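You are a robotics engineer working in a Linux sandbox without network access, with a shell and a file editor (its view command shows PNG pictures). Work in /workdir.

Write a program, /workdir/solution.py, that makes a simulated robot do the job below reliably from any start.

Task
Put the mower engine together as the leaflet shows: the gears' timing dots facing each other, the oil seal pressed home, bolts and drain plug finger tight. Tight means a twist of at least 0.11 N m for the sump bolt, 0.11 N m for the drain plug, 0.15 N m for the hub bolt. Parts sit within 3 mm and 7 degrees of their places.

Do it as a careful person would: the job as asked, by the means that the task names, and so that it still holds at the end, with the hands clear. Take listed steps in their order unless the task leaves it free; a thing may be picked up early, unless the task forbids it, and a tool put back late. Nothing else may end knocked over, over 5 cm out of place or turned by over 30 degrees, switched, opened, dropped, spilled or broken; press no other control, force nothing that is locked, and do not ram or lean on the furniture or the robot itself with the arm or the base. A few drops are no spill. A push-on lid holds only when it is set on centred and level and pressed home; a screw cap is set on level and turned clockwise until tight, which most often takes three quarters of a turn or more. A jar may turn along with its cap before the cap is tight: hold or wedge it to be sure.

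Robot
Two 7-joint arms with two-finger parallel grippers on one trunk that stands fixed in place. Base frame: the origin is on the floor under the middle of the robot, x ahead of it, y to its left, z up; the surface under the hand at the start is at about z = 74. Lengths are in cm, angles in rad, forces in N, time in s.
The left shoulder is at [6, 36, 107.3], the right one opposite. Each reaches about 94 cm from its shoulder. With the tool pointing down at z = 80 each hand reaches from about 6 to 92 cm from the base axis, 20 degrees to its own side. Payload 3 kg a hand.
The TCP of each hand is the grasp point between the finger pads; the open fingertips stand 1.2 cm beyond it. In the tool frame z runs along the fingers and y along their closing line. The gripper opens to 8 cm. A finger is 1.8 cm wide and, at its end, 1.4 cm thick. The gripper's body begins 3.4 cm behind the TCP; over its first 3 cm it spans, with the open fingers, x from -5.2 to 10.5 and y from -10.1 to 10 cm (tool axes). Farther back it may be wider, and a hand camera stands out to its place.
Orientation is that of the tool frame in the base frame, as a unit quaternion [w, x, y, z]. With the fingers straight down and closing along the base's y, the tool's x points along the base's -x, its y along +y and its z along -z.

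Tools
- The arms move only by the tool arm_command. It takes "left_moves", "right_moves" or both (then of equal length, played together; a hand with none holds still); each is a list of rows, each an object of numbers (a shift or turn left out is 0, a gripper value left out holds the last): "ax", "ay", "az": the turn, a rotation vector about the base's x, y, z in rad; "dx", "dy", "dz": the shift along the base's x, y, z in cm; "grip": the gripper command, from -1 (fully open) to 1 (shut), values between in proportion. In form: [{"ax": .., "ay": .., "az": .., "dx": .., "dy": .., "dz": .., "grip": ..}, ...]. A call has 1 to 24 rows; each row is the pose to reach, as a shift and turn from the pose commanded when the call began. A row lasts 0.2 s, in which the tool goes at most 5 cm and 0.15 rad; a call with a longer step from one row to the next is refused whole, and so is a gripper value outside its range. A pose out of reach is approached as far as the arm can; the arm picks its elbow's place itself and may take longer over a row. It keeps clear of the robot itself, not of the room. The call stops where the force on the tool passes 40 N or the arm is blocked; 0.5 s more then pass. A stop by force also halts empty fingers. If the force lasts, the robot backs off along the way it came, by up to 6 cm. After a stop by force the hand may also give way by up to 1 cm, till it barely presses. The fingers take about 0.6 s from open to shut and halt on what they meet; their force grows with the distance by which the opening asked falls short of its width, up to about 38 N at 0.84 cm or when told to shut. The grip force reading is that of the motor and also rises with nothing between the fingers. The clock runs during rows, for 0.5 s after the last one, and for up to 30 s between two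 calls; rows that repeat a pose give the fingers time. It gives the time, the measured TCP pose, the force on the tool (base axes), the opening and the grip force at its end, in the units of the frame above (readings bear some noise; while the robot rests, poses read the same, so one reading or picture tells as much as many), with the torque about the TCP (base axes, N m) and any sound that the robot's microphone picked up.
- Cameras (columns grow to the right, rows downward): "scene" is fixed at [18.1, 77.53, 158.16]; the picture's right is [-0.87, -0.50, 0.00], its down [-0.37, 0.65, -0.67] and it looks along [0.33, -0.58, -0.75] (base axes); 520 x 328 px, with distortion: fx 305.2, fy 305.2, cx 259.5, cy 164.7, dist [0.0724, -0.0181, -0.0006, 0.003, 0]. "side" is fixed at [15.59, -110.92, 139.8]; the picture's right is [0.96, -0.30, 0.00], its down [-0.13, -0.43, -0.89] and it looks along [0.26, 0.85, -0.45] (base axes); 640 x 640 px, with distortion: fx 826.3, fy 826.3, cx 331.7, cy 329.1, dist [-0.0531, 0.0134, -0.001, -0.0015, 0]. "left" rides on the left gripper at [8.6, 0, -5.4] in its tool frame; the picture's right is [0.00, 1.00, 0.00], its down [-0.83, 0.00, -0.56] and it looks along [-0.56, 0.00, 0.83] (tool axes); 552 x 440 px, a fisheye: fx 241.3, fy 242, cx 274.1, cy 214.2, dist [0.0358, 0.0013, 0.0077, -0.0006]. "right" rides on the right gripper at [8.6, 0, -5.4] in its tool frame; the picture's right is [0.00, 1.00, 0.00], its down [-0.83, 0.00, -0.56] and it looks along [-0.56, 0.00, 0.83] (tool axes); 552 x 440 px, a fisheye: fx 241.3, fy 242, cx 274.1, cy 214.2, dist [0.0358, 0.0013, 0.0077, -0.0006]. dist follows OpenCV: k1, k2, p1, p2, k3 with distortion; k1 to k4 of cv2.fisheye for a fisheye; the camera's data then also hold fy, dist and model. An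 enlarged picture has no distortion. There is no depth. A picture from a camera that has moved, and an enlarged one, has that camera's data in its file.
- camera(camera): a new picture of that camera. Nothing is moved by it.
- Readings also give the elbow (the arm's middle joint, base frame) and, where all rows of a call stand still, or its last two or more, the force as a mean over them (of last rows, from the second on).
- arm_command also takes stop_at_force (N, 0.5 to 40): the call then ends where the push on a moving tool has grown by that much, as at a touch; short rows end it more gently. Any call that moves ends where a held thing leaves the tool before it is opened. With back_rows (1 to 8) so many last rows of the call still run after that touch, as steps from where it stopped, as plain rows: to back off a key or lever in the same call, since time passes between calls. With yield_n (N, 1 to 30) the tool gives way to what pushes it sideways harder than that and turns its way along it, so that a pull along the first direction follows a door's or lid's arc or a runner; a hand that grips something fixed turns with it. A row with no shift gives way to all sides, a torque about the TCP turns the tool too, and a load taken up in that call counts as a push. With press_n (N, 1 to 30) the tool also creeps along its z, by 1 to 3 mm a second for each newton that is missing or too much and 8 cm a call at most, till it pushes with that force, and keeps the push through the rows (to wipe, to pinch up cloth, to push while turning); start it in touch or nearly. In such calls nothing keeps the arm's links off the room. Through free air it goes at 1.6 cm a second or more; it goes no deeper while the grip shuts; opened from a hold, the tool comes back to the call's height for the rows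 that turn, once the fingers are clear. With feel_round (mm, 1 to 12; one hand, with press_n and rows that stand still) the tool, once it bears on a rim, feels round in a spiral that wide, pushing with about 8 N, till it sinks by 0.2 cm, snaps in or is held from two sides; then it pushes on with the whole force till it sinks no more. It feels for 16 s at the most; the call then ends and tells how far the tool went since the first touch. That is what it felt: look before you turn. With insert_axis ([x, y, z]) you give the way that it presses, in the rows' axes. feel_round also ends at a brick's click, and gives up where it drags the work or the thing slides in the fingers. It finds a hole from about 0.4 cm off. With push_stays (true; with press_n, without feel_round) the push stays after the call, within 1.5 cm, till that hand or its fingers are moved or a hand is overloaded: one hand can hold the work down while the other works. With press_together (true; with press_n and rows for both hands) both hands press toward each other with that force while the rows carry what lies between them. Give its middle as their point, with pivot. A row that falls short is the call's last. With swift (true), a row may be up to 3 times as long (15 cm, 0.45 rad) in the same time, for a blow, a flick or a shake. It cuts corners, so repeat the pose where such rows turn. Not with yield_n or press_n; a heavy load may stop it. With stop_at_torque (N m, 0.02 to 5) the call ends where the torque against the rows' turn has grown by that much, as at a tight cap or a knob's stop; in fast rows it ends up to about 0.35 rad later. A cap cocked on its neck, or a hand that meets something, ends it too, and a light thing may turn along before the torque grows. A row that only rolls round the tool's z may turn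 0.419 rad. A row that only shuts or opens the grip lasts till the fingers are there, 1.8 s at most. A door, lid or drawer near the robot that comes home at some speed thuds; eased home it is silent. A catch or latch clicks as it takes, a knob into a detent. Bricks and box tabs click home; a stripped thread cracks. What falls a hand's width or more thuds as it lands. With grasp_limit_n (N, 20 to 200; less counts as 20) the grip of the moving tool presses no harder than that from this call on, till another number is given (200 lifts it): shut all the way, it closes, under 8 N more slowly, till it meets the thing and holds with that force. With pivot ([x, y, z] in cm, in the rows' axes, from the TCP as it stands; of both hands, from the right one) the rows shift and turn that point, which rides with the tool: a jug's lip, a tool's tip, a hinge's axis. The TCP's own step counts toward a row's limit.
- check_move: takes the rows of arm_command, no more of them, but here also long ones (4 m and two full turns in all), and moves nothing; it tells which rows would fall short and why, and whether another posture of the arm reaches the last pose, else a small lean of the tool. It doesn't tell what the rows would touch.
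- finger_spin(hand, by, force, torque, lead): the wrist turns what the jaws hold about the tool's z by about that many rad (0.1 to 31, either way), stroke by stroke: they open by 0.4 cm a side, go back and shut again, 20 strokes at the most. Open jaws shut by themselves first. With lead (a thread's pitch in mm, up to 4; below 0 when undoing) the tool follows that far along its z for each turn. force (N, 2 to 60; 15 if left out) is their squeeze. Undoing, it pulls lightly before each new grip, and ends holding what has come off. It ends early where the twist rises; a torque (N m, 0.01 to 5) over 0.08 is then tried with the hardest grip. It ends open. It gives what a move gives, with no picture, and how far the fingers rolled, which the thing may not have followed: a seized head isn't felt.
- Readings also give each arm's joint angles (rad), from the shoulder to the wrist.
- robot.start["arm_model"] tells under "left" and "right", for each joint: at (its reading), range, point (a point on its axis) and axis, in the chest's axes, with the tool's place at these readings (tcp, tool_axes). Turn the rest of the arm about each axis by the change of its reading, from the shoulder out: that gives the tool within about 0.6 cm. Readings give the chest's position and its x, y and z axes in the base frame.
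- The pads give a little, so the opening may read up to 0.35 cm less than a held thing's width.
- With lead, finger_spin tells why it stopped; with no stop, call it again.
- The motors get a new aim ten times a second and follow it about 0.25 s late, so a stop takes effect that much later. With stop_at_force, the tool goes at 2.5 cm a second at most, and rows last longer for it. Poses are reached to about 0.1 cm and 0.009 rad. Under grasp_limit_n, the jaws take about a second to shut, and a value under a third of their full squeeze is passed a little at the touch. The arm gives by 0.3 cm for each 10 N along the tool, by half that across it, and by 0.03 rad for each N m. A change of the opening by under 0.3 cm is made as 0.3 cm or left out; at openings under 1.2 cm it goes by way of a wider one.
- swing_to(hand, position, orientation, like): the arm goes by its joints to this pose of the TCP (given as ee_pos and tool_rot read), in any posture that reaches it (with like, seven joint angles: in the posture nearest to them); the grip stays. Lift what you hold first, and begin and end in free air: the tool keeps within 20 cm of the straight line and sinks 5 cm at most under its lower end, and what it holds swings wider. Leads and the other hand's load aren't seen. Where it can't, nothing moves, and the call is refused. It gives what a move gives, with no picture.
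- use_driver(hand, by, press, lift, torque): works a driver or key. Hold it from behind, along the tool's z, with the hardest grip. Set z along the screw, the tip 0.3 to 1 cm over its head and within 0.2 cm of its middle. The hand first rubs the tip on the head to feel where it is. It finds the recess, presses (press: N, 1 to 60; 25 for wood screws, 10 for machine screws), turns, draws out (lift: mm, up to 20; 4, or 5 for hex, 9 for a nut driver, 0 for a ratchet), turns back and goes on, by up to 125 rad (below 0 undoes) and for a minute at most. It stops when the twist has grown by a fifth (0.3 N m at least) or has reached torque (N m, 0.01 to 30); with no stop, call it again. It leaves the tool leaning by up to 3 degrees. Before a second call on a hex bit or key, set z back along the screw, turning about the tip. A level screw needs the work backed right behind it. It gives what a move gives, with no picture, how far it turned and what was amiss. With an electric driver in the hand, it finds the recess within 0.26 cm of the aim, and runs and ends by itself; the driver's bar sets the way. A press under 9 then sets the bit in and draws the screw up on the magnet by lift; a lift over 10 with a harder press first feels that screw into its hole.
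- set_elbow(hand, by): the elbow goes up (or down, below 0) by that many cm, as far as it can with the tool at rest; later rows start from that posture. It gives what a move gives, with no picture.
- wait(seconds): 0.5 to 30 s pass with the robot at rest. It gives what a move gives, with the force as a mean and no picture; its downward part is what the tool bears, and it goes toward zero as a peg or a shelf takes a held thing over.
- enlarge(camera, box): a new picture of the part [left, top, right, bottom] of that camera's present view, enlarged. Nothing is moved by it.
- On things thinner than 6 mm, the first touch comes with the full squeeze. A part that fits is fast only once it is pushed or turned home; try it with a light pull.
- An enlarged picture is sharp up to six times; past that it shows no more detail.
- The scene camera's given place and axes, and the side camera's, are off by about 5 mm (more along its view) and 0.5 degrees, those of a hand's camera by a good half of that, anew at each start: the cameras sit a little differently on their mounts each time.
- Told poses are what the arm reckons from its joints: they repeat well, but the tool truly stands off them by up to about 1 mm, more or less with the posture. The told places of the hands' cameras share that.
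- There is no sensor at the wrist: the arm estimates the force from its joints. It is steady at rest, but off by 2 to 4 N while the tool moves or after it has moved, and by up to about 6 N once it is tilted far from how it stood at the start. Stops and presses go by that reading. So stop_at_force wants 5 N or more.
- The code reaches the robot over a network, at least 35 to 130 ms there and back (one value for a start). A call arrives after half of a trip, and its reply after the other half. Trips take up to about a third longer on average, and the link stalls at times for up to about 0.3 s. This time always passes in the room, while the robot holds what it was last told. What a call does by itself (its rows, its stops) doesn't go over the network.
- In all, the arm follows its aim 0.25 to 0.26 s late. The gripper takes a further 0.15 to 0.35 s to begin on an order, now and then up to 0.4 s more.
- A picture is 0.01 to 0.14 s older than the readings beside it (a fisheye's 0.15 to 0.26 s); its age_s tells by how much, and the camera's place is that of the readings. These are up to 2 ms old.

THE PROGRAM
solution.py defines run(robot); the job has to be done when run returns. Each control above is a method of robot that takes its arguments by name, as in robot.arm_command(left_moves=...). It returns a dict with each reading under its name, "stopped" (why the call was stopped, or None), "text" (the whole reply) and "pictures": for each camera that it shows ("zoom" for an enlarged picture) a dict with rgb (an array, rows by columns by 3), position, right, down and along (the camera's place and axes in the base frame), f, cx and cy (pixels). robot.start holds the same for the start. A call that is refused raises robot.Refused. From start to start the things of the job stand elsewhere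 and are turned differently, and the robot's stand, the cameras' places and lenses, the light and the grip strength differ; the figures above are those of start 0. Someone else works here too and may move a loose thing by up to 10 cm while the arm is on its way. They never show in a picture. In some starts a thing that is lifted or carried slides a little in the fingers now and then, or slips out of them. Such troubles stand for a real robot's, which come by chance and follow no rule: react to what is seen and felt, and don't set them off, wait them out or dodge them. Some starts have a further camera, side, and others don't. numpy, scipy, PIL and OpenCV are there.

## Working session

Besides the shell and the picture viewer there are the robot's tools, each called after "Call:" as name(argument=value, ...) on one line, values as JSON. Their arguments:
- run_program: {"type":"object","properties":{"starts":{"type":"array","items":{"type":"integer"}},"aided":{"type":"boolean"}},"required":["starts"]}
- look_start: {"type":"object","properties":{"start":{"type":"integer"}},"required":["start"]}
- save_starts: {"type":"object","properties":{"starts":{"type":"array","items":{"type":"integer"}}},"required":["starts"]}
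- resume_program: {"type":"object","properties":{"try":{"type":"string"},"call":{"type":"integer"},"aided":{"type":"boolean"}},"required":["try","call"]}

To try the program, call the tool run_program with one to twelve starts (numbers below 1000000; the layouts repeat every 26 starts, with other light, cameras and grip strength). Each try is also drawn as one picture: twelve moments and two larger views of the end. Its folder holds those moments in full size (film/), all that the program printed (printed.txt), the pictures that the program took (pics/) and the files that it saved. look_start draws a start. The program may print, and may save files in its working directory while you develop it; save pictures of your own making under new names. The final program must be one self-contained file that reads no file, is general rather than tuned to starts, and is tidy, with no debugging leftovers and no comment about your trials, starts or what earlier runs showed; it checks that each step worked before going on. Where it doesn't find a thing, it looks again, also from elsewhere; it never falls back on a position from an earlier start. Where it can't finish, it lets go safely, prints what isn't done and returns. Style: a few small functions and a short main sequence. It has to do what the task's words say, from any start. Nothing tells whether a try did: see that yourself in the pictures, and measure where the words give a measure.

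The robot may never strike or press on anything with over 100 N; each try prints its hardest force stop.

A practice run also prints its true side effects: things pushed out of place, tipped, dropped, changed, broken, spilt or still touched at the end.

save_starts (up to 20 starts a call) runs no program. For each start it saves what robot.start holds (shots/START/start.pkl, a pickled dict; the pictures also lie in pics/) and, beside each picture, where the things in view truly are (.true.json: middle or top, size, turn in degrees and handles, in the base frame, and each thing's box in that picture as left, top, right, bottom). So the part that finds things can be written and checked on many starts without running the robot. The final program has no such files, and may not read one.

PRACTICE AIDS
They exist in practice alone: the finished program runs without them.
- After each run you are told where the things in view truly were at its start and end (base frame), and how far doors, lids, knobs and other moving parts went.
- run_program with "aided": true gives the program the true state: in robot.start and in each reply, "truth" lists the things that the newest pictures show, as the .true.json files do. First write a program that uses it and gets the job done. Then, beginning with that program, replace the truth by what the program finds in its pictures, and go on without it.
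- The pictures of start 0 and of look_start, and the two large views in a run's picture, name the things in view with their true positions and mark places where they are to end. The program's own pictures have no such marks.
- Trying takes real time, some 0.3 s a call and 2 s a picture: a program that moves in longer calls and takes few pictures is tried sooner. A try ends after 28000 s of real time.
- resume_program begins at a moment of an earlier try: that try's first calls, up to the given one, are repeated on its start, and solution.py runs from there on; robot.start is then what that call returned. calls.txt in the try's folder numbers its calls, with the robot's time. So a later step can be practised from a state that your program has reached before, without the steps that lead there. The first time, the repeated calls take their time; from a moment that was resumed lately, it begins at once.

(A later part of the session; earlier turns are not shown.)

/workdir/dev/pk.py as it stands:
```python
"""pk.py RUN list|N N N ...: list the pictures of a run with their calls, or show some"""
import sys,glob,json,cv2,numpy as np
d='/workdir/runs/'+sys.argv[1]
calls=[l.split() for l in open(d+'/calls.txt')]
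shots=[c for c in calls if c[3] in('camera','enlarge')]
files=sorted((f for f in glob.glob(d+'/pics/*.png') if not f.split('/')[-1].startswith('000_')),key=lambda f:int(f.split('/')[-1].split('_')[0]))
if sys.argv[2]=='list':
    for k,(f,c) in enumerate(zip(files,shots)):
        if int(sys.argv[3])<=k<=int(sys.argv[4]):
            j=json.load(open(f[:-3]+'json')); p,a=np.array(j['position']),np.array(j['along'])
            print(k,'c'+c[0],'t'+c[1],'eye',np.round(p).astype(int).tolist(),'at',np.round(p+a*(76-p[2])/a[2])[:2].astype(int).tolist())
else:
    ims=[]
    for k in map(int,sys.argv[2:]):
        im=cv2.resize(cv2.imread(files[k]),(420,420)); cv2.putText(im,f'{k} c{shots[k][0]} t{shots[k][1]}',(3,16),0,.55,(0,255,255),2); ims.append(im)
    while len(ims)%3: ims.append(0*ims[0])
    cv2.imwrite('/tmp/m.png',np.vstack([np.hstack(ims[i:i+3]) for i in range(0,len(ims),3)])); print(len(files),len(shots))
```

```bash
cd /workdir && cat src/f_handling.py
```

```text
# ------------------------------------------------------------------------------------- handling

Dot = collections.namedtuple('Dot', 'place weights contrast')
DOTS = {'crank gear': Dot((0, 1.75, 1.2), (0, 1, -1), .15), 'camshaft': Dot((0, -3.05, 5.8), (-1, 0, 0), .12)}


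def rise(scene, hand):
    gap = scene.level + CRUISE - hand.tool[2, 3]
    if gap > 1:
        lifts = np.minimum([.4, 1, 2, 3.5, 6, *range(9, int(gap) + 8, 4)], gap)
        hand.send(np.outer(lifts[:np.argmax(lifts) + 1], [0, 0, 1, 0, 0, 0]))


def cruise(scene, hand, goal, joints):
    """Swing to a pose high above the bench; in stages, if the arm can't do it at once."""
    arrived = hand.swing(goal, joints)
    if arrived is None:
        postures = np.linspace(hand.reading('joint angles'), joints, 5)[1:]
        tools = hand.arm.forward(postures)[0]
        tools[:, 2, 3], tools[-1] = np.maximum(tools[:, 2, 3], scene.level + CRUISE), goal
        arrived = all(map(hand.swing, tools, hand.arm.solve(tools, postures)[0]))
    if not arrived:
        raise Trouble('the arm did not get there')


def park(scene, hand):
    goal = pose((30, math.copysign(62, hand.arm.shoulder[1]), scene.level + CRUISE + 4)) @ DOWN
    if norm(goal[:3, 3] - hand.tool[:3, 3]) > 3:
        rise(scene, hand)
        cruise(scene, hand, goal, hand.arm.postures(goal[None])[0][0])


def fly(scene, hand, tool, joints):
    """Bring a hand to cruising height above a pose; the other hand makes room first."""
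    rise(scene, hand)
    for other in scene.hands:
        if other is not hand:
            park(scene, other)
    cruise(scene, hand, scene.perch(hand, tool), joints)


def headroom(scene, hand, tool, room):
    """How far above a pose the hand has to be to have that much room all round."""
    skin = hand_skin(round(hand.opening, 1))
    return lift_needed(scene.blocks(), spread(tool[None], skin), skin[:, 3] + room)[0]


def lower(scene, hand, goal, opening=None):
    """Down to a pose: briskly through free air, guarded near things and with a load."""
    brisk = max(scene.level + 11 - goal[2, 3], headroom(scene, hand, goal, 2))
    if not hand.load and hand.tool[2, 3] > goal[2, 3] + brisk + 1:
        hand.move(raised(goal, brisk), stride=4, grip=opening)
    elif opening:
        hand.grip(opening)
    if norm(goal[:3, 3] - hand.tool[:3, 3]) > .15 and hand.creep(goal) > .3:
        raise Trouble('the hand met something on its way down')


def leanings(model, frame, floor):
    """The frame of a lying thing with one end or the other propped up."""
    middle, skin = carry(frame, model.height / 2 * Z), model.skin(.5)
    frames = np.array([turned(frame, pitch * laid(frame)[:3, 1], middle) for pitch in np.linspace(-.6, .6, 13)])
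    return raised(frames, floor - spread(frames, skin)[..., 2].min(1))


def fit_tumbled(thing, views, frame, floor, reach, screens):
    """Refine the frame of a thing that isn't upright; at rest on the floor, if that fits about as well."""
    model, spin, along = thing.model, .08 * (not thing.round), flat(0, 0, floor, heading(frame[:3, 2]))
    centre, tilt = model.height / 2 * Z, min(model.rests, key=lambda tilt: abs(tilt - tilt_of(frame)))
    rest = along @ model.tipped(tilt) @ inv(laid(frame)) @ frame
    rest = shifted(rest, (carry(frame, centre) - carry(rest, centre)) * [1, 1, 0])
    axes, level = laid(frame)[:3, [2, 1, 0]], np.c_[np.eye(3), rest[:3, 2], Y, Z]
    frame, share = refine(model, views, frame, (.2, .2, .15, spin, .05, .05), reach, screens, axes, centre)
    rest, other = refine(model, views, rest, (.2, .2, .02, spin, 0, .05), reach + .1, screens, level, centre)
    return rest if other > share - .06 else frame, max(share, other)


def locate(scene, thing, views, span=1., sweep=None, propped=True):
    """Fit a resting thing to the pictures, within span of its known place; returns the share of edges that fit."""
    model, screens, floor = thing.model, scene.screens(thing), scene.floor(thing.foot)
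    tilted = math.sin(tilt_of(thing.frame)) > .1
    sweep = sweep or min(.3, span / model.radius / 4 * (1 + 2 * tilted))
    angles = np.linspace(-sweep, sweep, max(7, int(sweep / .05))) if tilted or not thing.round else [0]
    frames = [turned(thing.frame, angle * Z, thing.middle) for angle in angles]
    steps, reach = np.linspace(-span, span, 21), max(.12, span / 6)
    starts = [likeliest(model, views, frames, grid(steps, steps, [0]), span / 10, screens, .03 / span)]
    if thing.lying and propped:
        frames = [turned(frame, angle * Z, thing.middle) for frame in leanings(model, starts[0], floor) for angle in (-.08, 0, .08)]
        starts.append(likeliest(model, views, frames, grid(*[np.linspace(-1, 1, 17)] * 2, [0]), .12, screens, .02))
    fits = []
    for handicap, frame in zip((0, .04), starts):
        if thing.kind in THREADED:
            frame = likeliest(model, views, thing.rolls(frame), grid(*[steps[9:12]] * 2, [0]), span / 10, screens)
        frame, share = (refine(model, views, frame, (.2, .2, .05, 0, 0, .08 * (not thing.round)), reach, screens)
                        if thing.upright else fit_tumbled(thing, views, frame, floor, reach, screens))
        fits.append((share - handicap, laid(frame) if thing.lying else frame))
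    share, frame = max(fits, key=lambda fit: fit[0])
    thing.frame = frame if share > .35 else thing.frame
    return share


def shows(scene, thing, view):
    """The share of a thing's edges that a picture has where they are expected; None if the thing is hidden."""
    points, normals = view.model_edges(thing.model, thing.frame, scene.screens(thing))
    if len(points) > 20:
        return view.match(view.pixels(points), normals, max(2., .1 * view.scale(thing.place)))[1].mean()
    return None


def read_dot(scene, thing, views):
    """Turn a gear's frame by whole teeth to where its timing dot shows; returns whether it shows."""
    dot = DOTS[thing.kind]
    frames = thing.frame @ spins(next(prism.count for prism in thing.model.prisms if isinstance(prism, Gear)))
    points, contrast, weight = spread(frames, dot.place + grid(*[(-.07, .07)] * 2, [0])), 0, 1e-9
    for view in views:
        seen = view.sees(points.mean(1) + .1 * Z, scene.screens()) * view.scale(thing.place)
        tone = np.log(view.sample(view.pixels(points)).mean(1)) @ dot.weights
        contrast, weight = contrast + seen * (tone - np.maximum(np.roll(tone, 2), np.roll(tone, -2))), weight + seen
    contrast = contrast / weight + np.zeros(len(frames))
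    second, best = np.argsort(contrast)[-2:]
    clear = contrast[best] > max(dot.contrast, 1.6 * contrast[second])
    thing.frame = frames[best * clear]
    return clear


def route(scene, hand, goal, joints, berth):
    """Tool poses and postures on the way to a goal, well inside the bench's edges and a berth from the engine's middle."""
    postures = np.linspace(hand.reading('joint angles'), hand.arm.solve(goal[None], joints[None])[0][0], 200)
    middle = carry(scene.bench, ENGINE_MIDDLE)[:2]
    places = hand.arm.forward(postures)[0][:, :2, 3] - middle
    skirting = unit(places) * np.maximum(norm(places, axis=1, keepdims=True), berth) + middle
    skirting = np.clip(skirting, scene.bare.min(0)[:2] + 1, scene.bare.max(0)[:2] - 1)
    places = np.r_[places[:1] + middle, skirting, places[-1:] + middle]
    line = np.c_[places, np.r_[postures[:1], postures, postures[-1:]]]
    lengths = np.r_[0, np.cumsum(abs(np.diff(line, axis=0) / (8, 8, *[.5] * 7)).max(1) + 1e-6)]
    shares = np.linspace(0, 1, 1 + math.ceil(lengths[-1]))
    line = np.array([np.interp(shares * lengths[-1], lengths, column) for column in line.T]).T
    tools = hand.arm.forward(line[:, 2:])[0]
    tools[:, :3, 3] = np.c_[line[:, :2], np.interp(shares, (0, 1), (hand.aim[2, 3], goal[2, 3]))]
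    tools[0], tools[-1] = hand.aim, goal
    return tools, hand.arm.solve(tools, line[:, 2:])[0]


def skim(scene, hand, tools, postures, margin):
    """The same way, as low as the things under it allow; gives the postures' strain too."""
    passed = np.array([part_way(*ends, share) for ends in itertools.pairwise(tools) for share in np.linspace(0, 1, 7)])
    balls = hand.arm.balls(np.linspace(postures[:-1], postures[1:], 7, axis=1).reshape(-1, 7))
    points = np.r_[hand_skin(round(hand.opening, 1))[:, :3], carry(inv(hand.grasp), hand.load.model.skin(.8))]
    blocks, sunk = [box(-200, 200, -200, 200, 0, scene.level + 1.5), *scene.blocks()], passed[:, 2, 3] - scene.level
    lifts = np.maximum(lift_needed(blocks, spread(raised(passed, -sunk), points), np.full(len(points), margin)),
                       lift_needed(blocks, balls - sunk[:, None, None] * Z, FOREARM[:, 2] + 1))
    heights = scene.level + lifts.reshape(-1, 7).max(1)
    tools = raised(tools, np.maximum(np.r_[heights, tools[-1, 2, 3]], np.r_[tools[0, 2, 3], heights]) - tools[:, 2, 3])
    return tools, *hand.arm.solve(tools, postures)


def waypoints(scene, hand, frame, joints, tries):
    """A way for the held thing to above a frame: low and round the engine at first, higher and straighter on later tries."""
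    central, margin = norm((frame - scene.bench)[:2, 3]) < 1, 1.8 + hand.load.model.radius / 6 + 2.2 * tries
    for berth in (15, 11, 0)[2 if central else tries:]:
        tools, postures, strain = skim(scene, hand, *route(scene, hand, frame @ hand.grasp, joints, berth), margin)
        strain += crowding([hand.arm.other_shoulder], hand.arm.balls(postures), FOREARM[:, 2])
        if strain.max() < 2 + 2 * strain[[0, -1]].max() < np.inf and abs(np.diff(postures, axis=0)).max() < .8:
            break
    return tools, postures


def ferry(scene, hand, frame, joints):
    """Carry the held thing to above a frame; where it doesn't get on, go back a little and try another way."""
    for tries in range(3):
        hand.creep(waypoints(scene, hand, frame, joints, tries)[0][0], 30)
        if hand.load.model.radius > 5 or tries:
            regard(scene, hand)
        for tool, posture in zip(*waypoints(scene, hand, frame, joints, tries)):
            before = hand.aim
            if not close(tool, before, .2, .02) and not hand.glide(tool, posture):
                hand.creep(before, 20)
                break
        else:
            return
    raise Trouble(f'the {hand.load.kind} met something on its way')


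def regard(scene, hand):
    """Look at the held thing, and note how it sits in the fingers."""
    thing, grasp = hand.load, hand.grasp
    thing.frame, model = hand.tool @ inv(grasp), thing.model
    view, screens, centre = hand.look(thing.corners(.8)), scene.screens(), grasp[:3, 3]
    views = [view.reddened() if thing.kind == 'gasket' else view]
    side, up = hand.tool[:3, 1], thing.frame[:3, 2]
    axes, spin = np.c_[unit(np.cross(side, up)), side, up], .06 * (not thing.round)

    def fitted(frame, tilt, handicap):
        slack = (.15, .06, .1, .4 * tilt, tilt, spin)
        frame, share = refine(model, views, frame, slack, .15 + model.radius * tilt, screens, axes, centre)
        return share - handicap, frame

    shifts = grid(np.linspace(-.3, .3, 7), np.linspace(-.15, .15, 5), (-.1, 0, .1)) @ axes.T
    near = likeliest(model, views, thing.rolls(thing.frame), shifts, .1, screens, .2)
    fits = [fitted(near, 0, 0), fitted(near, .06, .06)]
    if max(fit[0] for fit in fits) < .7 or model.height > 3 * model.radius:
        turns = grid([0], np.linspace(-.6, .6, 17), np.linspace(-.18, .18, 9) if model.radius > 5 else [0]) @ axes.T
        frames = [turned(frame, vector, hand.tool[:3, 3]) for vector in turns for frame in thing.rolls(thing.frame)]
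        shifts = grid(np.linspace(-.6, .6, 9), [0], np.linspace(-1.2, .3, 11)) @ axes.T
        fits.append(fitted(likeliest(model, views, frames, shifts, .15 + model.radius / 50, screens), .06, .07))
    share, frame = max(fits, key=lambda fit: fit[0])
    thing.frame = frame
    if share < .35:
        raise Trouble(f'the {thing.kind} is not seen in the hand')
    hand.grasp = inv(thing.frame) @ hand.tool


def sight_case(scene, hand, near):
    """How far from its known place this hand sees the engine round a point, and the pictures."""
    views = [hand.look(), hand.look(near + 4 * grid((-1, 1), (-1, 1), (0,)))]
    target = next((thing for thing in scene.things if thing.kind == 'cover' and thing.seated), scene.case)
    screens = scene.screens(target) + ([(hand.load.model, hand.load.frame)] if hand.load else [])
    shifts = grid(*[np.linspace(-.4, .4, 11)] * 2, (-.12, 0, .12))
    frame = likeliest(target.model, views, [target.frame], shifts, .08, screens, .1)
    frame, share = refine(target.model, views, frame, (.1, .1, .06, 0, 0, 0), .12, screens)
    return (frame[:3, 3] - target.place) * (share > .3), views
```

```bash
cd /workdir && python3 dev/pk.py 055_start56 149 151 152 155 169 170 && sed -n 548,570p runs/055_start56/calls.txt | cut -c1-260
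```

```text
386 386
548 1155.4 s enlarge
549 1157.6 s arm_command
550 1157.7 s enlarge
551 1158.9 s arm_command
552 1161.8 s arm_command
553 1161.8 s enlarge
554 1163.5 s arm_command
555 1166.0 s arm_command
556 1167.4 s arm_command
557 1174.0 s arm_command
558 1177.6 s arm_command
559 1181.0 s arm_command
560 1184.3 s arm_command
561 1187.0 s arm_command
562 1188.4 s arm_command
563 1190.6 s arm_command
564 1192.7 s arm_command
565 1196.2 s swing_to
566 1197.8 s swing_to
567 1199.9 s arm_command
568 1200.0 s enlarge
569 1202.0 s swing_to
570 1202.0 s enlarge
```

```bash
cd /workdir && cat src/i_steps.py src/z_main.py
```

```text
# ---------------------------------------------------------------------------------------- steps

Thread = collections.namedtuple('Thread', 'home pitch tight')
THREADS = {'sump bolt': Thread(6.99, .125, .11), 'drain plug': Thread(10.385, .15, .11), 'hub bolt': Thread(16.5, .15, .15)}
ATTEMPTS = 10
MISHAPS = (Trouble, ArithmeticError, IndexError, ValueError, cv2.error)  # a fit can fail on a picture that shows too little
PROBES = [(0, 0), (0, 0), (1, 0), (-1, 0), (0, 1), (0, -1), (2, 0), (-2, 0)]  # steps along and across the finger pads


def approach(scene, thing, plan):
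    """Bring the open hand just above its grasp, looking on the way; returns whether the plan still holds."""
    hand, before, views, scene.trail = plan.hand, Thing(thing.kind, thing.frame), [], thing.middle
    fly(scene, hand, thing.frame @ plan.grasp, plan.fetch_joints)
    hand.grip(8)
    if not scene.just_seen:
        check_bench(scene, hand.look(ring(thing.place, 18)))
    for height, span in ((11, 1.2), (3.5, .3)):
        tool = thing.frame @ plan.grasp
        lower(scene, hand, raised(tool, max(height, headroom(scene, hand, tool, .4))))
        views.append(hand.look(thing.corners(span + .4)))
        if shows(scene, thing, views[-1]) is None:
            continue
        if locate(scene, thing, views, span) < .4 or (shows(scene, thing, views[-1]) or 0) < .3:
            raise Trouble(f'the {thing.kind} is not where it was')
        if thing.kind in DOTS:
            read_dot(scene, thing, views)
        tools = (thing.frame @ plan.grasp)[None]
        strain = hand.arm.solve(raised(tools, 3.5), hand.reading('joint angles')[None])[1]
        crowd = hand_crowding(scene.blocks(thing), tools, plan.opening, strain)[0]
        if norm(rotation_between(before.frame, thing.frame)) > .3 or norm(thing.middle - before.middle) > 1.5:
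            return False
        if crowd == np.inf and norm(thing.corners(0) - before.corners(0), axis=1).max() > .15:
            return False
    return True


def reach_down(scene, thing, plan):
    scene.just_seen = False
    plan.hand.grip(plan.opening)
    if plan.hand.creep(thing.frame @ plan.grasp, stride=.5) > .25:
        raise Trouble(f'the fingers did not get down to the {thing.kind}')


def pick(scene, thing, plan):
    """Grip a thing from just above."""
    hand = plan.hand
    reach_down(scene, thing, plan)
    hand.grip(0, grasp_limit_n=20 if thing.kind in SOFT else 200)
    if hand.opening < .15 or plan.width and not plan.width - .45 < hand.opening < plan.width + .35:
        hand.grip(plan.opening)
        raise Trouble(f'the fingers missed the {thing.kind}')
    scene.things.remove(thing)
    hand.load, hand.grasp, hand.origin = thing, inv(thing.frame) @ hand.tool, (thing.frame, hand.reading('joint angles'))


def let_go(scene, hand, frame, opening):
    """Open the fingers and lift them clear of the thing, which should come to rest at frame."""
    hand.load.frame, scene.trail = frame, frame[:3, 3]
    scene.things.append(hand.load)
    hand.load = None
    hand.grip(opening)
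    hand.move(raised(hand.tool, 2.5), stride=.5)


def set_down(scene, hand, frame, joints):
    ferry(scene, hand, raised(frame, 2), joints)
    with contextlib.suppress(Trouble):
        lower(scene, hand, raised(frame @ hand.grasp, 2))
        if tilt_of(frame) < .1:
            regard(scene, hand)
    with contextlib.suppress(Trouble):
        hand.creep(raised(frame @ hand.grasp, .08), stride=.3)
    let_go(scene, hand, frame, hand.opening + 1.5)


def shift(scene, thing, plan):
    """Take a thing up, set it down elsewhere and see how it has come to rest."""
    turning = abs(tilt_of(plan.seat) - tilt_of(thing.frame)) > .2
    pick(scene, thing, plan)
    set_down(scene, plan.hand, plan.seat, plan.seat_joints)
    plan.hand.move(raised(plan.hand.tool, 7), grip=8)
    views = [plan.hand.look(thing.corners(3))]
    locate(scene, thing, views, 2, math.pi if thing.lying else .3)
    if (locate(scene, thing, views, .4) < .5 or turning) and not examine(scene, thing):
        raise Trouble(f'the {thing.kind} is not where it was put')


def borrow_prod(scene, thing, plan):
    """Draw a bolt that stands loose in its hole and set its tip beside a thing; returns the plan to put it back."""
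    hand, loans = plan.hand, [(scene.plan(bolt, bolt.frame, plan.hand), bolt) for bolt in scene.unfastened('sump bolt')]
    loan, bolt = min(loans, key=lambda option: option[0].cost if option[0] else np.inf)
    if not (loan and any(approach(scene, bolt, loan) for _ in range(2))):
        raise Trouble('no bolt can be drawn as a prod')
    pick(scene, bolt, loan)
    frame, bolt.seated = thing.frame @ plan.grasp @ inv(loan.grasp), False
    ferry(scene, hand, raised(frame, 2), plan.fetch_joints)
    regard(scene, hand)
    lower(scene, hand, raised(frame @ hand.grasp, 2))
    regard(scene, hand)
    lower(scene, hand, frame @ hand.grasp)
    return loan


def nudge(scene, thing, plan):
    """Push a thing along with a fingertip or a prod, or drag it under a fingertip, and see where it has got to."""
    hand, way = plan.hand, (plan.seat - thing.frame)[:3, 3]
    loan = borrow_prod(scene, thing, plan) if plan.opening is PROD else reach_down(scene, thing, plan)
    if way[2] < -.1:
        hand.press(7, 8)
        hand.press(6, 10, way * (1, 1, 0))
    else:
        hand.creep(shifted(hand.tool, way), stride=.4)
    hand.move(shifted(hand.tool, -.3 * unit(way) + .3 * Z))
    thing.frame = shifted(thing.frame, 2.5 * unit(way * (1, 1, 0)))
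    if loan:
        put_in(scene, loan)
    if not examine(scene, thing):
        raise Trouble(f'the {thing.kind} is not where it was pushed')


def ways_out(scene, things):
    """Plans that make one of the things easier to get at, the most direct first; some are None."""
    def hinders(other, thing):
        scene.things.remove(other)
        freed = scene.holds(thing)
        scene.things.append(other)
        return freed and not scene.holds(thing)

    for thing in things:
        senses = [thing.reversed(thing.frame)] * bool(thing.kind in REVERSIBLE and abs(thing.frame[2, 2]) < .3) + [thing.frame]
        for tilt, thing.frame in itertools.product([] if thing.upright or thing.lying else righting_tilts(thing), senses):
            yield thing, scene.plan_shift(thing, tilt), shift
        yield thing, scene.plan_shift(thing), shift
    pairs = sorted(((other, thing) for thing in things for other in scene.loose() if other is not thing),
                   key=lambda pair: norm(pair[0].middle - pair[1].middle) - pair[0].model.radius)
    for other, thing in pairs[:4]:
        if norm(other.middle - thing.middle) - other.model.radius < 11 and hinders(other, thing):
            yield other, scene.plan_shift(other), shift
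    for thing in things:
        yield thing, scene.plan_nudge(thing), nudge


def make_way(scene, things):
    for thing, plan, action in ways_out(scene, things):
        if plan:
            return approach(scene, thing, plan) and action(scene, thing, plan)
    raise Trouble(f'no hand gets at the {things[0].kind}')


def fetch(scene, kind):
    """Take the handiest part of a kind; returns the plan for it."""
    for _ in range(10):
        things, seats = scene.loose(kind), scene.seats(kind)
        if not things:
            raise Trouble(f'the {kind} is not in sight')
        options = [(plan, thing) for thing in things for seat in seats if (plan := scene.plan(thing, seat))]
        if options:
            plan, thing = min(options, key=lambda option: option[0].cost)
            if approach(scene, thing, plan):
                pick(scene, thing, plan)
                return plan
        else:
            make_way(scene, things)
    raise Trouble(f'the {kind} does not keep still')


def insert(scene, plan):
    """Carry the held thing over its seat, line it up and lower it in."""
    hand, thing, fit = plan.hand, plan.hand.load, FITS[plan.hand.load.kind]
    depth = max(0, scene.level + fit.mouth - plan.seat[2, 3])
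    ferry(scene, hand, raised(plan.seat, depth + .8), plan.seat_joints)
    goal, wide = plan.seat @ hand.grasp, thing.model.radius > 5
    for along, across in PROBES:
        lower(scene, hand, raised(goal, depth + .8))
        regard(scene, hand)
        spin = rotation_between(plan.seat, thing.frame)[2] * (fit.spins in (6, 24)) + .012 * along * wide
        side, mouth = hand.tool[:3, 1], (*plan.seat[:2, 3], scene.level + min(fit.mouth, 11))
        probe = (not wide) * ((.12 + .02 * norm(hand.grasp[:3, 3])) * along * np.cross(side, Z) + .12 * across * side)
        goal = shifted(turned(plan.seat, spin * Z, plan.seat[:3, 3]), sight_case(scene, hand, mouth)[0] + probe) @ hand.grasp
        hand.move(raised(goal, depth + .4), 16, .5)
        left = hand.creep(goal, 10, .25)
        if thing.kind == 'dowel' and left > .15:
            hand.press(25)
            hand.press(2, 5)
            left = hand.tool[2, 3] - goal[2, 3]
        if left < max(.15, min(.5, depth - .5)) and norm((hand.tool - goal)[:2, 3]) < .25:
            return
    raise Trouble(f'the {thing.kind} does not go in')


def gauge(scene, hand, thing, most=1.5):
    """Look how a thing sits on the engine, up to most above its frame; returns its frame and the share that fits."""
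    offset, views = sight_case(scene, hand, thing.middle + thing.model.height / 4 * Z)
    views = [view.reddened() if thing.kind in SOFT else view for view in views[int(thing.model.radius < 3):]]
    screens, expected, lean = scene.screens(thing), shifted(thing.frame, offset), .03 * (thing.model.radius > 5)
    frames = [turned(frame, vector, expected[:3, 3]) for frame in thing.rolls(expected)
              for vector in np.unique(lean * grid(range(-3, 4), range(-3, 4), [0]), axis=0)]
    shifts = grid(*[(-.08, 0, .08)] * 2, np.arange(-.8 if thing.kind in THREADED else -.2, most, .1))
    frame = likeliest(thing.model, views, frames, shifts, .1, screens, .01)
    frame, share = refine(thing.model, views, frame, (.05, .05, .2, lean, lean, .1 * (not thing.round)), .15, screens)
    return raised(pose(thing.place, frame[:3, :3]), frame[2, 3] - expected[2, 3]), share


def excess(scene, hand, thing, most=1.5, allowed=math.inf):
    """How far above its frame any part of a thing sits, which is noted; bad news is checked from another side."""
    def above(frame):
        return carry(frame - thing.frame, thing.model.skin(.8))[:, 2].max()

    (frame, share), least = gauge(scene, hand, thing, most), .6 if thing.kind == 'gasket' else .35
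    if share < least or above(frame) > allowed:
        frame, share = max((frame, share - .1), gauge(scene, peek(scene, thing), thing, most), key=lambda fit: fit[1])
    if share < least:
        raise Trouble(f'the {thing.kind} is not seen in its place')
    height, thing.frame = above(frame), frame
    return height


def touch(scene, thing, opening, depth):
    """Lower the fingertips onto a thing, or astride it to a depth below its top; returns the hand."""
    hand, tool, joints, _ = scene.plan_upright(thing.place + (thing.model.height + 1.2) * Z, opening + .3)
    fly(scene, hand, tool, joints)
    lower(scene, hand, raised(tool, 3.5), opening + 2)
    tool, hand.snapped = shifted(tool, sight_case(scene, hand, thing.place)[0]), False
    hand.grip(opening)
    hand.creep(raised(tool, -1.2 - depth), 10, .25)
    return hand


def back_off(hand):
    hand.move(raised(hand.tool, 5), stride=.7)
    hand.grip(6)
    return hand


def push(scene, thing, opening):
    """Press on a thing from above; a seal harder and harder, till it snaps in. Returns the hand."""
    hand = touch(scene, thing, opening, .4)
    hand.press(15)
    for extra in (0, .25, .5)[:1 + 2 * (thing.kind == 'seal')]:
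        if not hand.snapped:
            hand.press(30)
            hand.send(np.outer([.25, .5, .75, 1, 1, 1], [0, 0, -extra, 0, 0, 0]))
    hand.press(2, 5)
    return back_off(hand)


def inspect(scene, hand, thing, most):
    """See that a thing sits in the seat that its frame gives, the right way round; dowels and gasket get a push if need be."""
    kind, seat = thing.kind, thing.frame
    allowed = .6 if kind in FASTENERS else .8 if kind == 'gasket' else .25
    above = excess(scene, hand, thing, most, .8 if kind == 'dowel' else allowed)
    if kind == 'dowel' and above > .05:
        above += excess(scene, push(scene, thing, 0), thing, allowed=allowed - above)
    if kind == 'gasket' and above > allowed:
        for dowel in scene.fitted('dowel'):
            hand = back_off(touch(scene, dowel, 1.4, .8))
        thing.frame = seat
        above = excess(scene, hand, thing, most, allowed)
    if above > allowed:
        raise Trouble(f'the {kind} sits {above:.1f} cm too high')
    if kind in DOTS:
        over_dot = carry(seat, 3 * np.array(DOTS[kind].place))
        seen = (read_dot(scene, thing, [hand.look(thing.corners(.5))])
                or read_dot(scene, thing, [vantage(scene, scene.hands, over_dot, thing.corners(1), (0, 15), 27)]))
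        if not seen or abs(rotation_between(seat, thing.frame)[2]) > .09:
            raise Trouble(f'the dot on the {kind} does not face the other gear')
    thing.frame, thing.seated = thing.frame if kind in THREADED else seat, True


def put_in(scene, plan):
    """Bring the held part into its seat, let it go and see that it sits there."""
    thing, fit = plan.hand.load, FITS[plan.hand.load.kind]
    seat = min(scene.seats(thing.kind), key=lambda seat: norm((seat - plan.seat)[:3, 3]))
    insert(scene, plan)
    let_go(scene, plan.hand, seat, fit.width + fit.play)
    inspect(scene, plan.hand, thing, plan.seat[2, 3] - seat[2, 3] + 1.5)


def install(scene, kind):
    """Put one part of a kind in its place, unless it is there already."""
    for thing, seat in itertools.product(scene.loose(kind), scene.seats(kind)):
        if thing.upright and norm((thing.place - seat[:3, 3]) * (2, 2, 1)) < .8:
            found, thing.frame = thing.frame, seat
            with contextlib.suppress(Trouble):
                return inspect(scene, peek(scene, thing), thing, 1.5)
            thing.frame = found
    put_in(scene, fetch(scene, kind))


def press_seal(scene, seal):
    if not push(scene, seal, 2.65).snapped:
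        raise Trouble('the seal does not snap in')


def reseat_dowel(scene, dowel):
    """Push a dowel down again if it has come up through the cover."""
    frame, share = gauge(scene, peek(scene, dowel), dowel)
    if share < .35 or frame[2, 3] - dowel.place[2] > .12:
        push(scene, dowel, 0)


def tighten(scene, bolt):
    """Run a bolt in by its head, stroke by stroke, till it is down and has withstood a firm twist more than once."""
    fit, thread = FITS[bolt.kind], THREADS[bolt.kind]
    home, opening = scene.level + thread.home, fit.width + 1
    hand, tool, joints, sweep = scene.plan_upright(np.r_[bolt.place[:2], home + fit.tips], opening + .1, (120, 100, 60, 40))
    tool = raised(tool, bolt.place[2] - home)
    fly(scene, hand, tool, joints)
    lower(scene, hand, raised(tool, 2.5), opening + .2)
    tool = shifted(tool, sight_case(scene, hand, bolt.place + 3 * Z)[0])
    hand.creep(tool, stride=.5)
    grasp, sink, firm = inv(pose(bolt.place)) @ tool, thread.pitch * round(sweep / rad(60)) / 6, 0
    for stroke in range(1, int((bolt.place[2] - home + .5) * 1.6 / sink)):
        guard = {'stop_at_torque': .2} if bolt.place[2] < home + .2 else {}
        angle = hand.stroke(pose(bolt.place) @ grasp, opening, sweep, **guard)
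        if hand.opening < fit.width - .5:
            scene.things.remove(bolt)
            raise Trouble(f'the {bolt.kind} is not in its hole')
        held = angle < sweep - .05 and any(hand.twist(opening, back) > thread.tight + .04 for back in (min(angle, .3), 0, 0))
        firm += held
        bolt.frame = raised(bolt.frame, max(home - bolt.place[2], -sink * angle / sweep))
        if held and firm > 1 or stroke % 8 == 0:
            hand.grip(opening + .2)
            hand.move(raised(hand.tool, 2), stride=.7)
            frame, share = gauge(scene, hand, bolt, .8)
            bolt.frame = raised(frame, max(0, home - frame[2, 3])) if share > .35 else bolt.frame
            if held and firm > 1 and bolt.place[2] < home + .1 * min(firm, 4):
                return
            hand.creep(raised(hand.tool, (pose(bolt.place) @ grasp)[2, 3] - hand.tool[2, 3]), stride=.5)
    raise Trouble(f'the {bolt.kind} does not get tight')


def withdraw(scene):
    """Put back whatever is held, and lift the hands clear."""
    for hand in scene.hands:
        if hand.load and hand.origin and hand.opening > .15:
            with contextlib.suppress(Trouble):
                set_down(scene, hand, *hand.origin)
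        if hand.load and hand.origin and hand.opening > .15:
            hand.creep(raised(hand.tool, scene.level + 1.5 - hand.tool[2, 3]))
        if hand.load:
            let_go(scene, hand, hand.tool @ inv(hand.grasp), hand.opening + 1)
        elif hand.reading('grasp_force') > 8:
            hand.grip(hand.opening + 1.2)
        rise(scene, hand)


def persist(step, scene, *arguments):
    """Do a step; after trouble, look over the bench afresh and try again."""
    for scene.setbacks in range(ATTEMPTS):
        try:
            if scene.setbacks:
                withdraw(scene)
            if scene.setbacks and scene.bare is not None:
                take_stock(scene)
            return step(scene, *arguments)
        except MISHAPS as trouble:
            print(f'Trouble: {trouble}.')
            reason = trouble
    raise reason


# ----------------------------------------------------------------------------------------- main

def set_up(scene):
    """Find the engine, correct the cameras by it and find the parts."""
    scene.place_engine(find_case(scene))
    bench, views = calibrate(scene)
    scene.place_engine(bench)
    take_stock(scene, views)


def advance(scene, kind):
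    """Do the next thing that the parts of a kind need."""
    if scene.seats(kind):
        install(scene, kind)
    else:
        thing = scene.unfastened(kind)[0]
        (tighten if kind in THREADED else press_seal)(scene, thing)
        thing.fast = True


def assemble(scene, kind):
    scene.task = kind
    while scene.seats(kind) or scene.unfastened(kind):
        persist(advance, scene, kind)
    for dowel in scene.fitted('dowel') if kind == 'sump bolt' else []:
        with contextlib.suppress(Trouble):
            reseat_dowel(scene, dowel)


def run(robot):
    readings = dict(robot.start)
    scene, to_do = Scene([Hand(robot, name, readings) for name in ('left', 'right')]), list(FITS)
    try:
        persist(set_up, scene)
        while to_do:
            assemble(scene, to_do[0])
            to_do.pop(0)
        print('Done: the engine is together.')
    except MISHAPS as trouble:
        print(f'Not done: {", ".join(to_do)} ({trouble}).')
    with contextlib.suppress(*MISHAPS):
        withdraw(scene)
```

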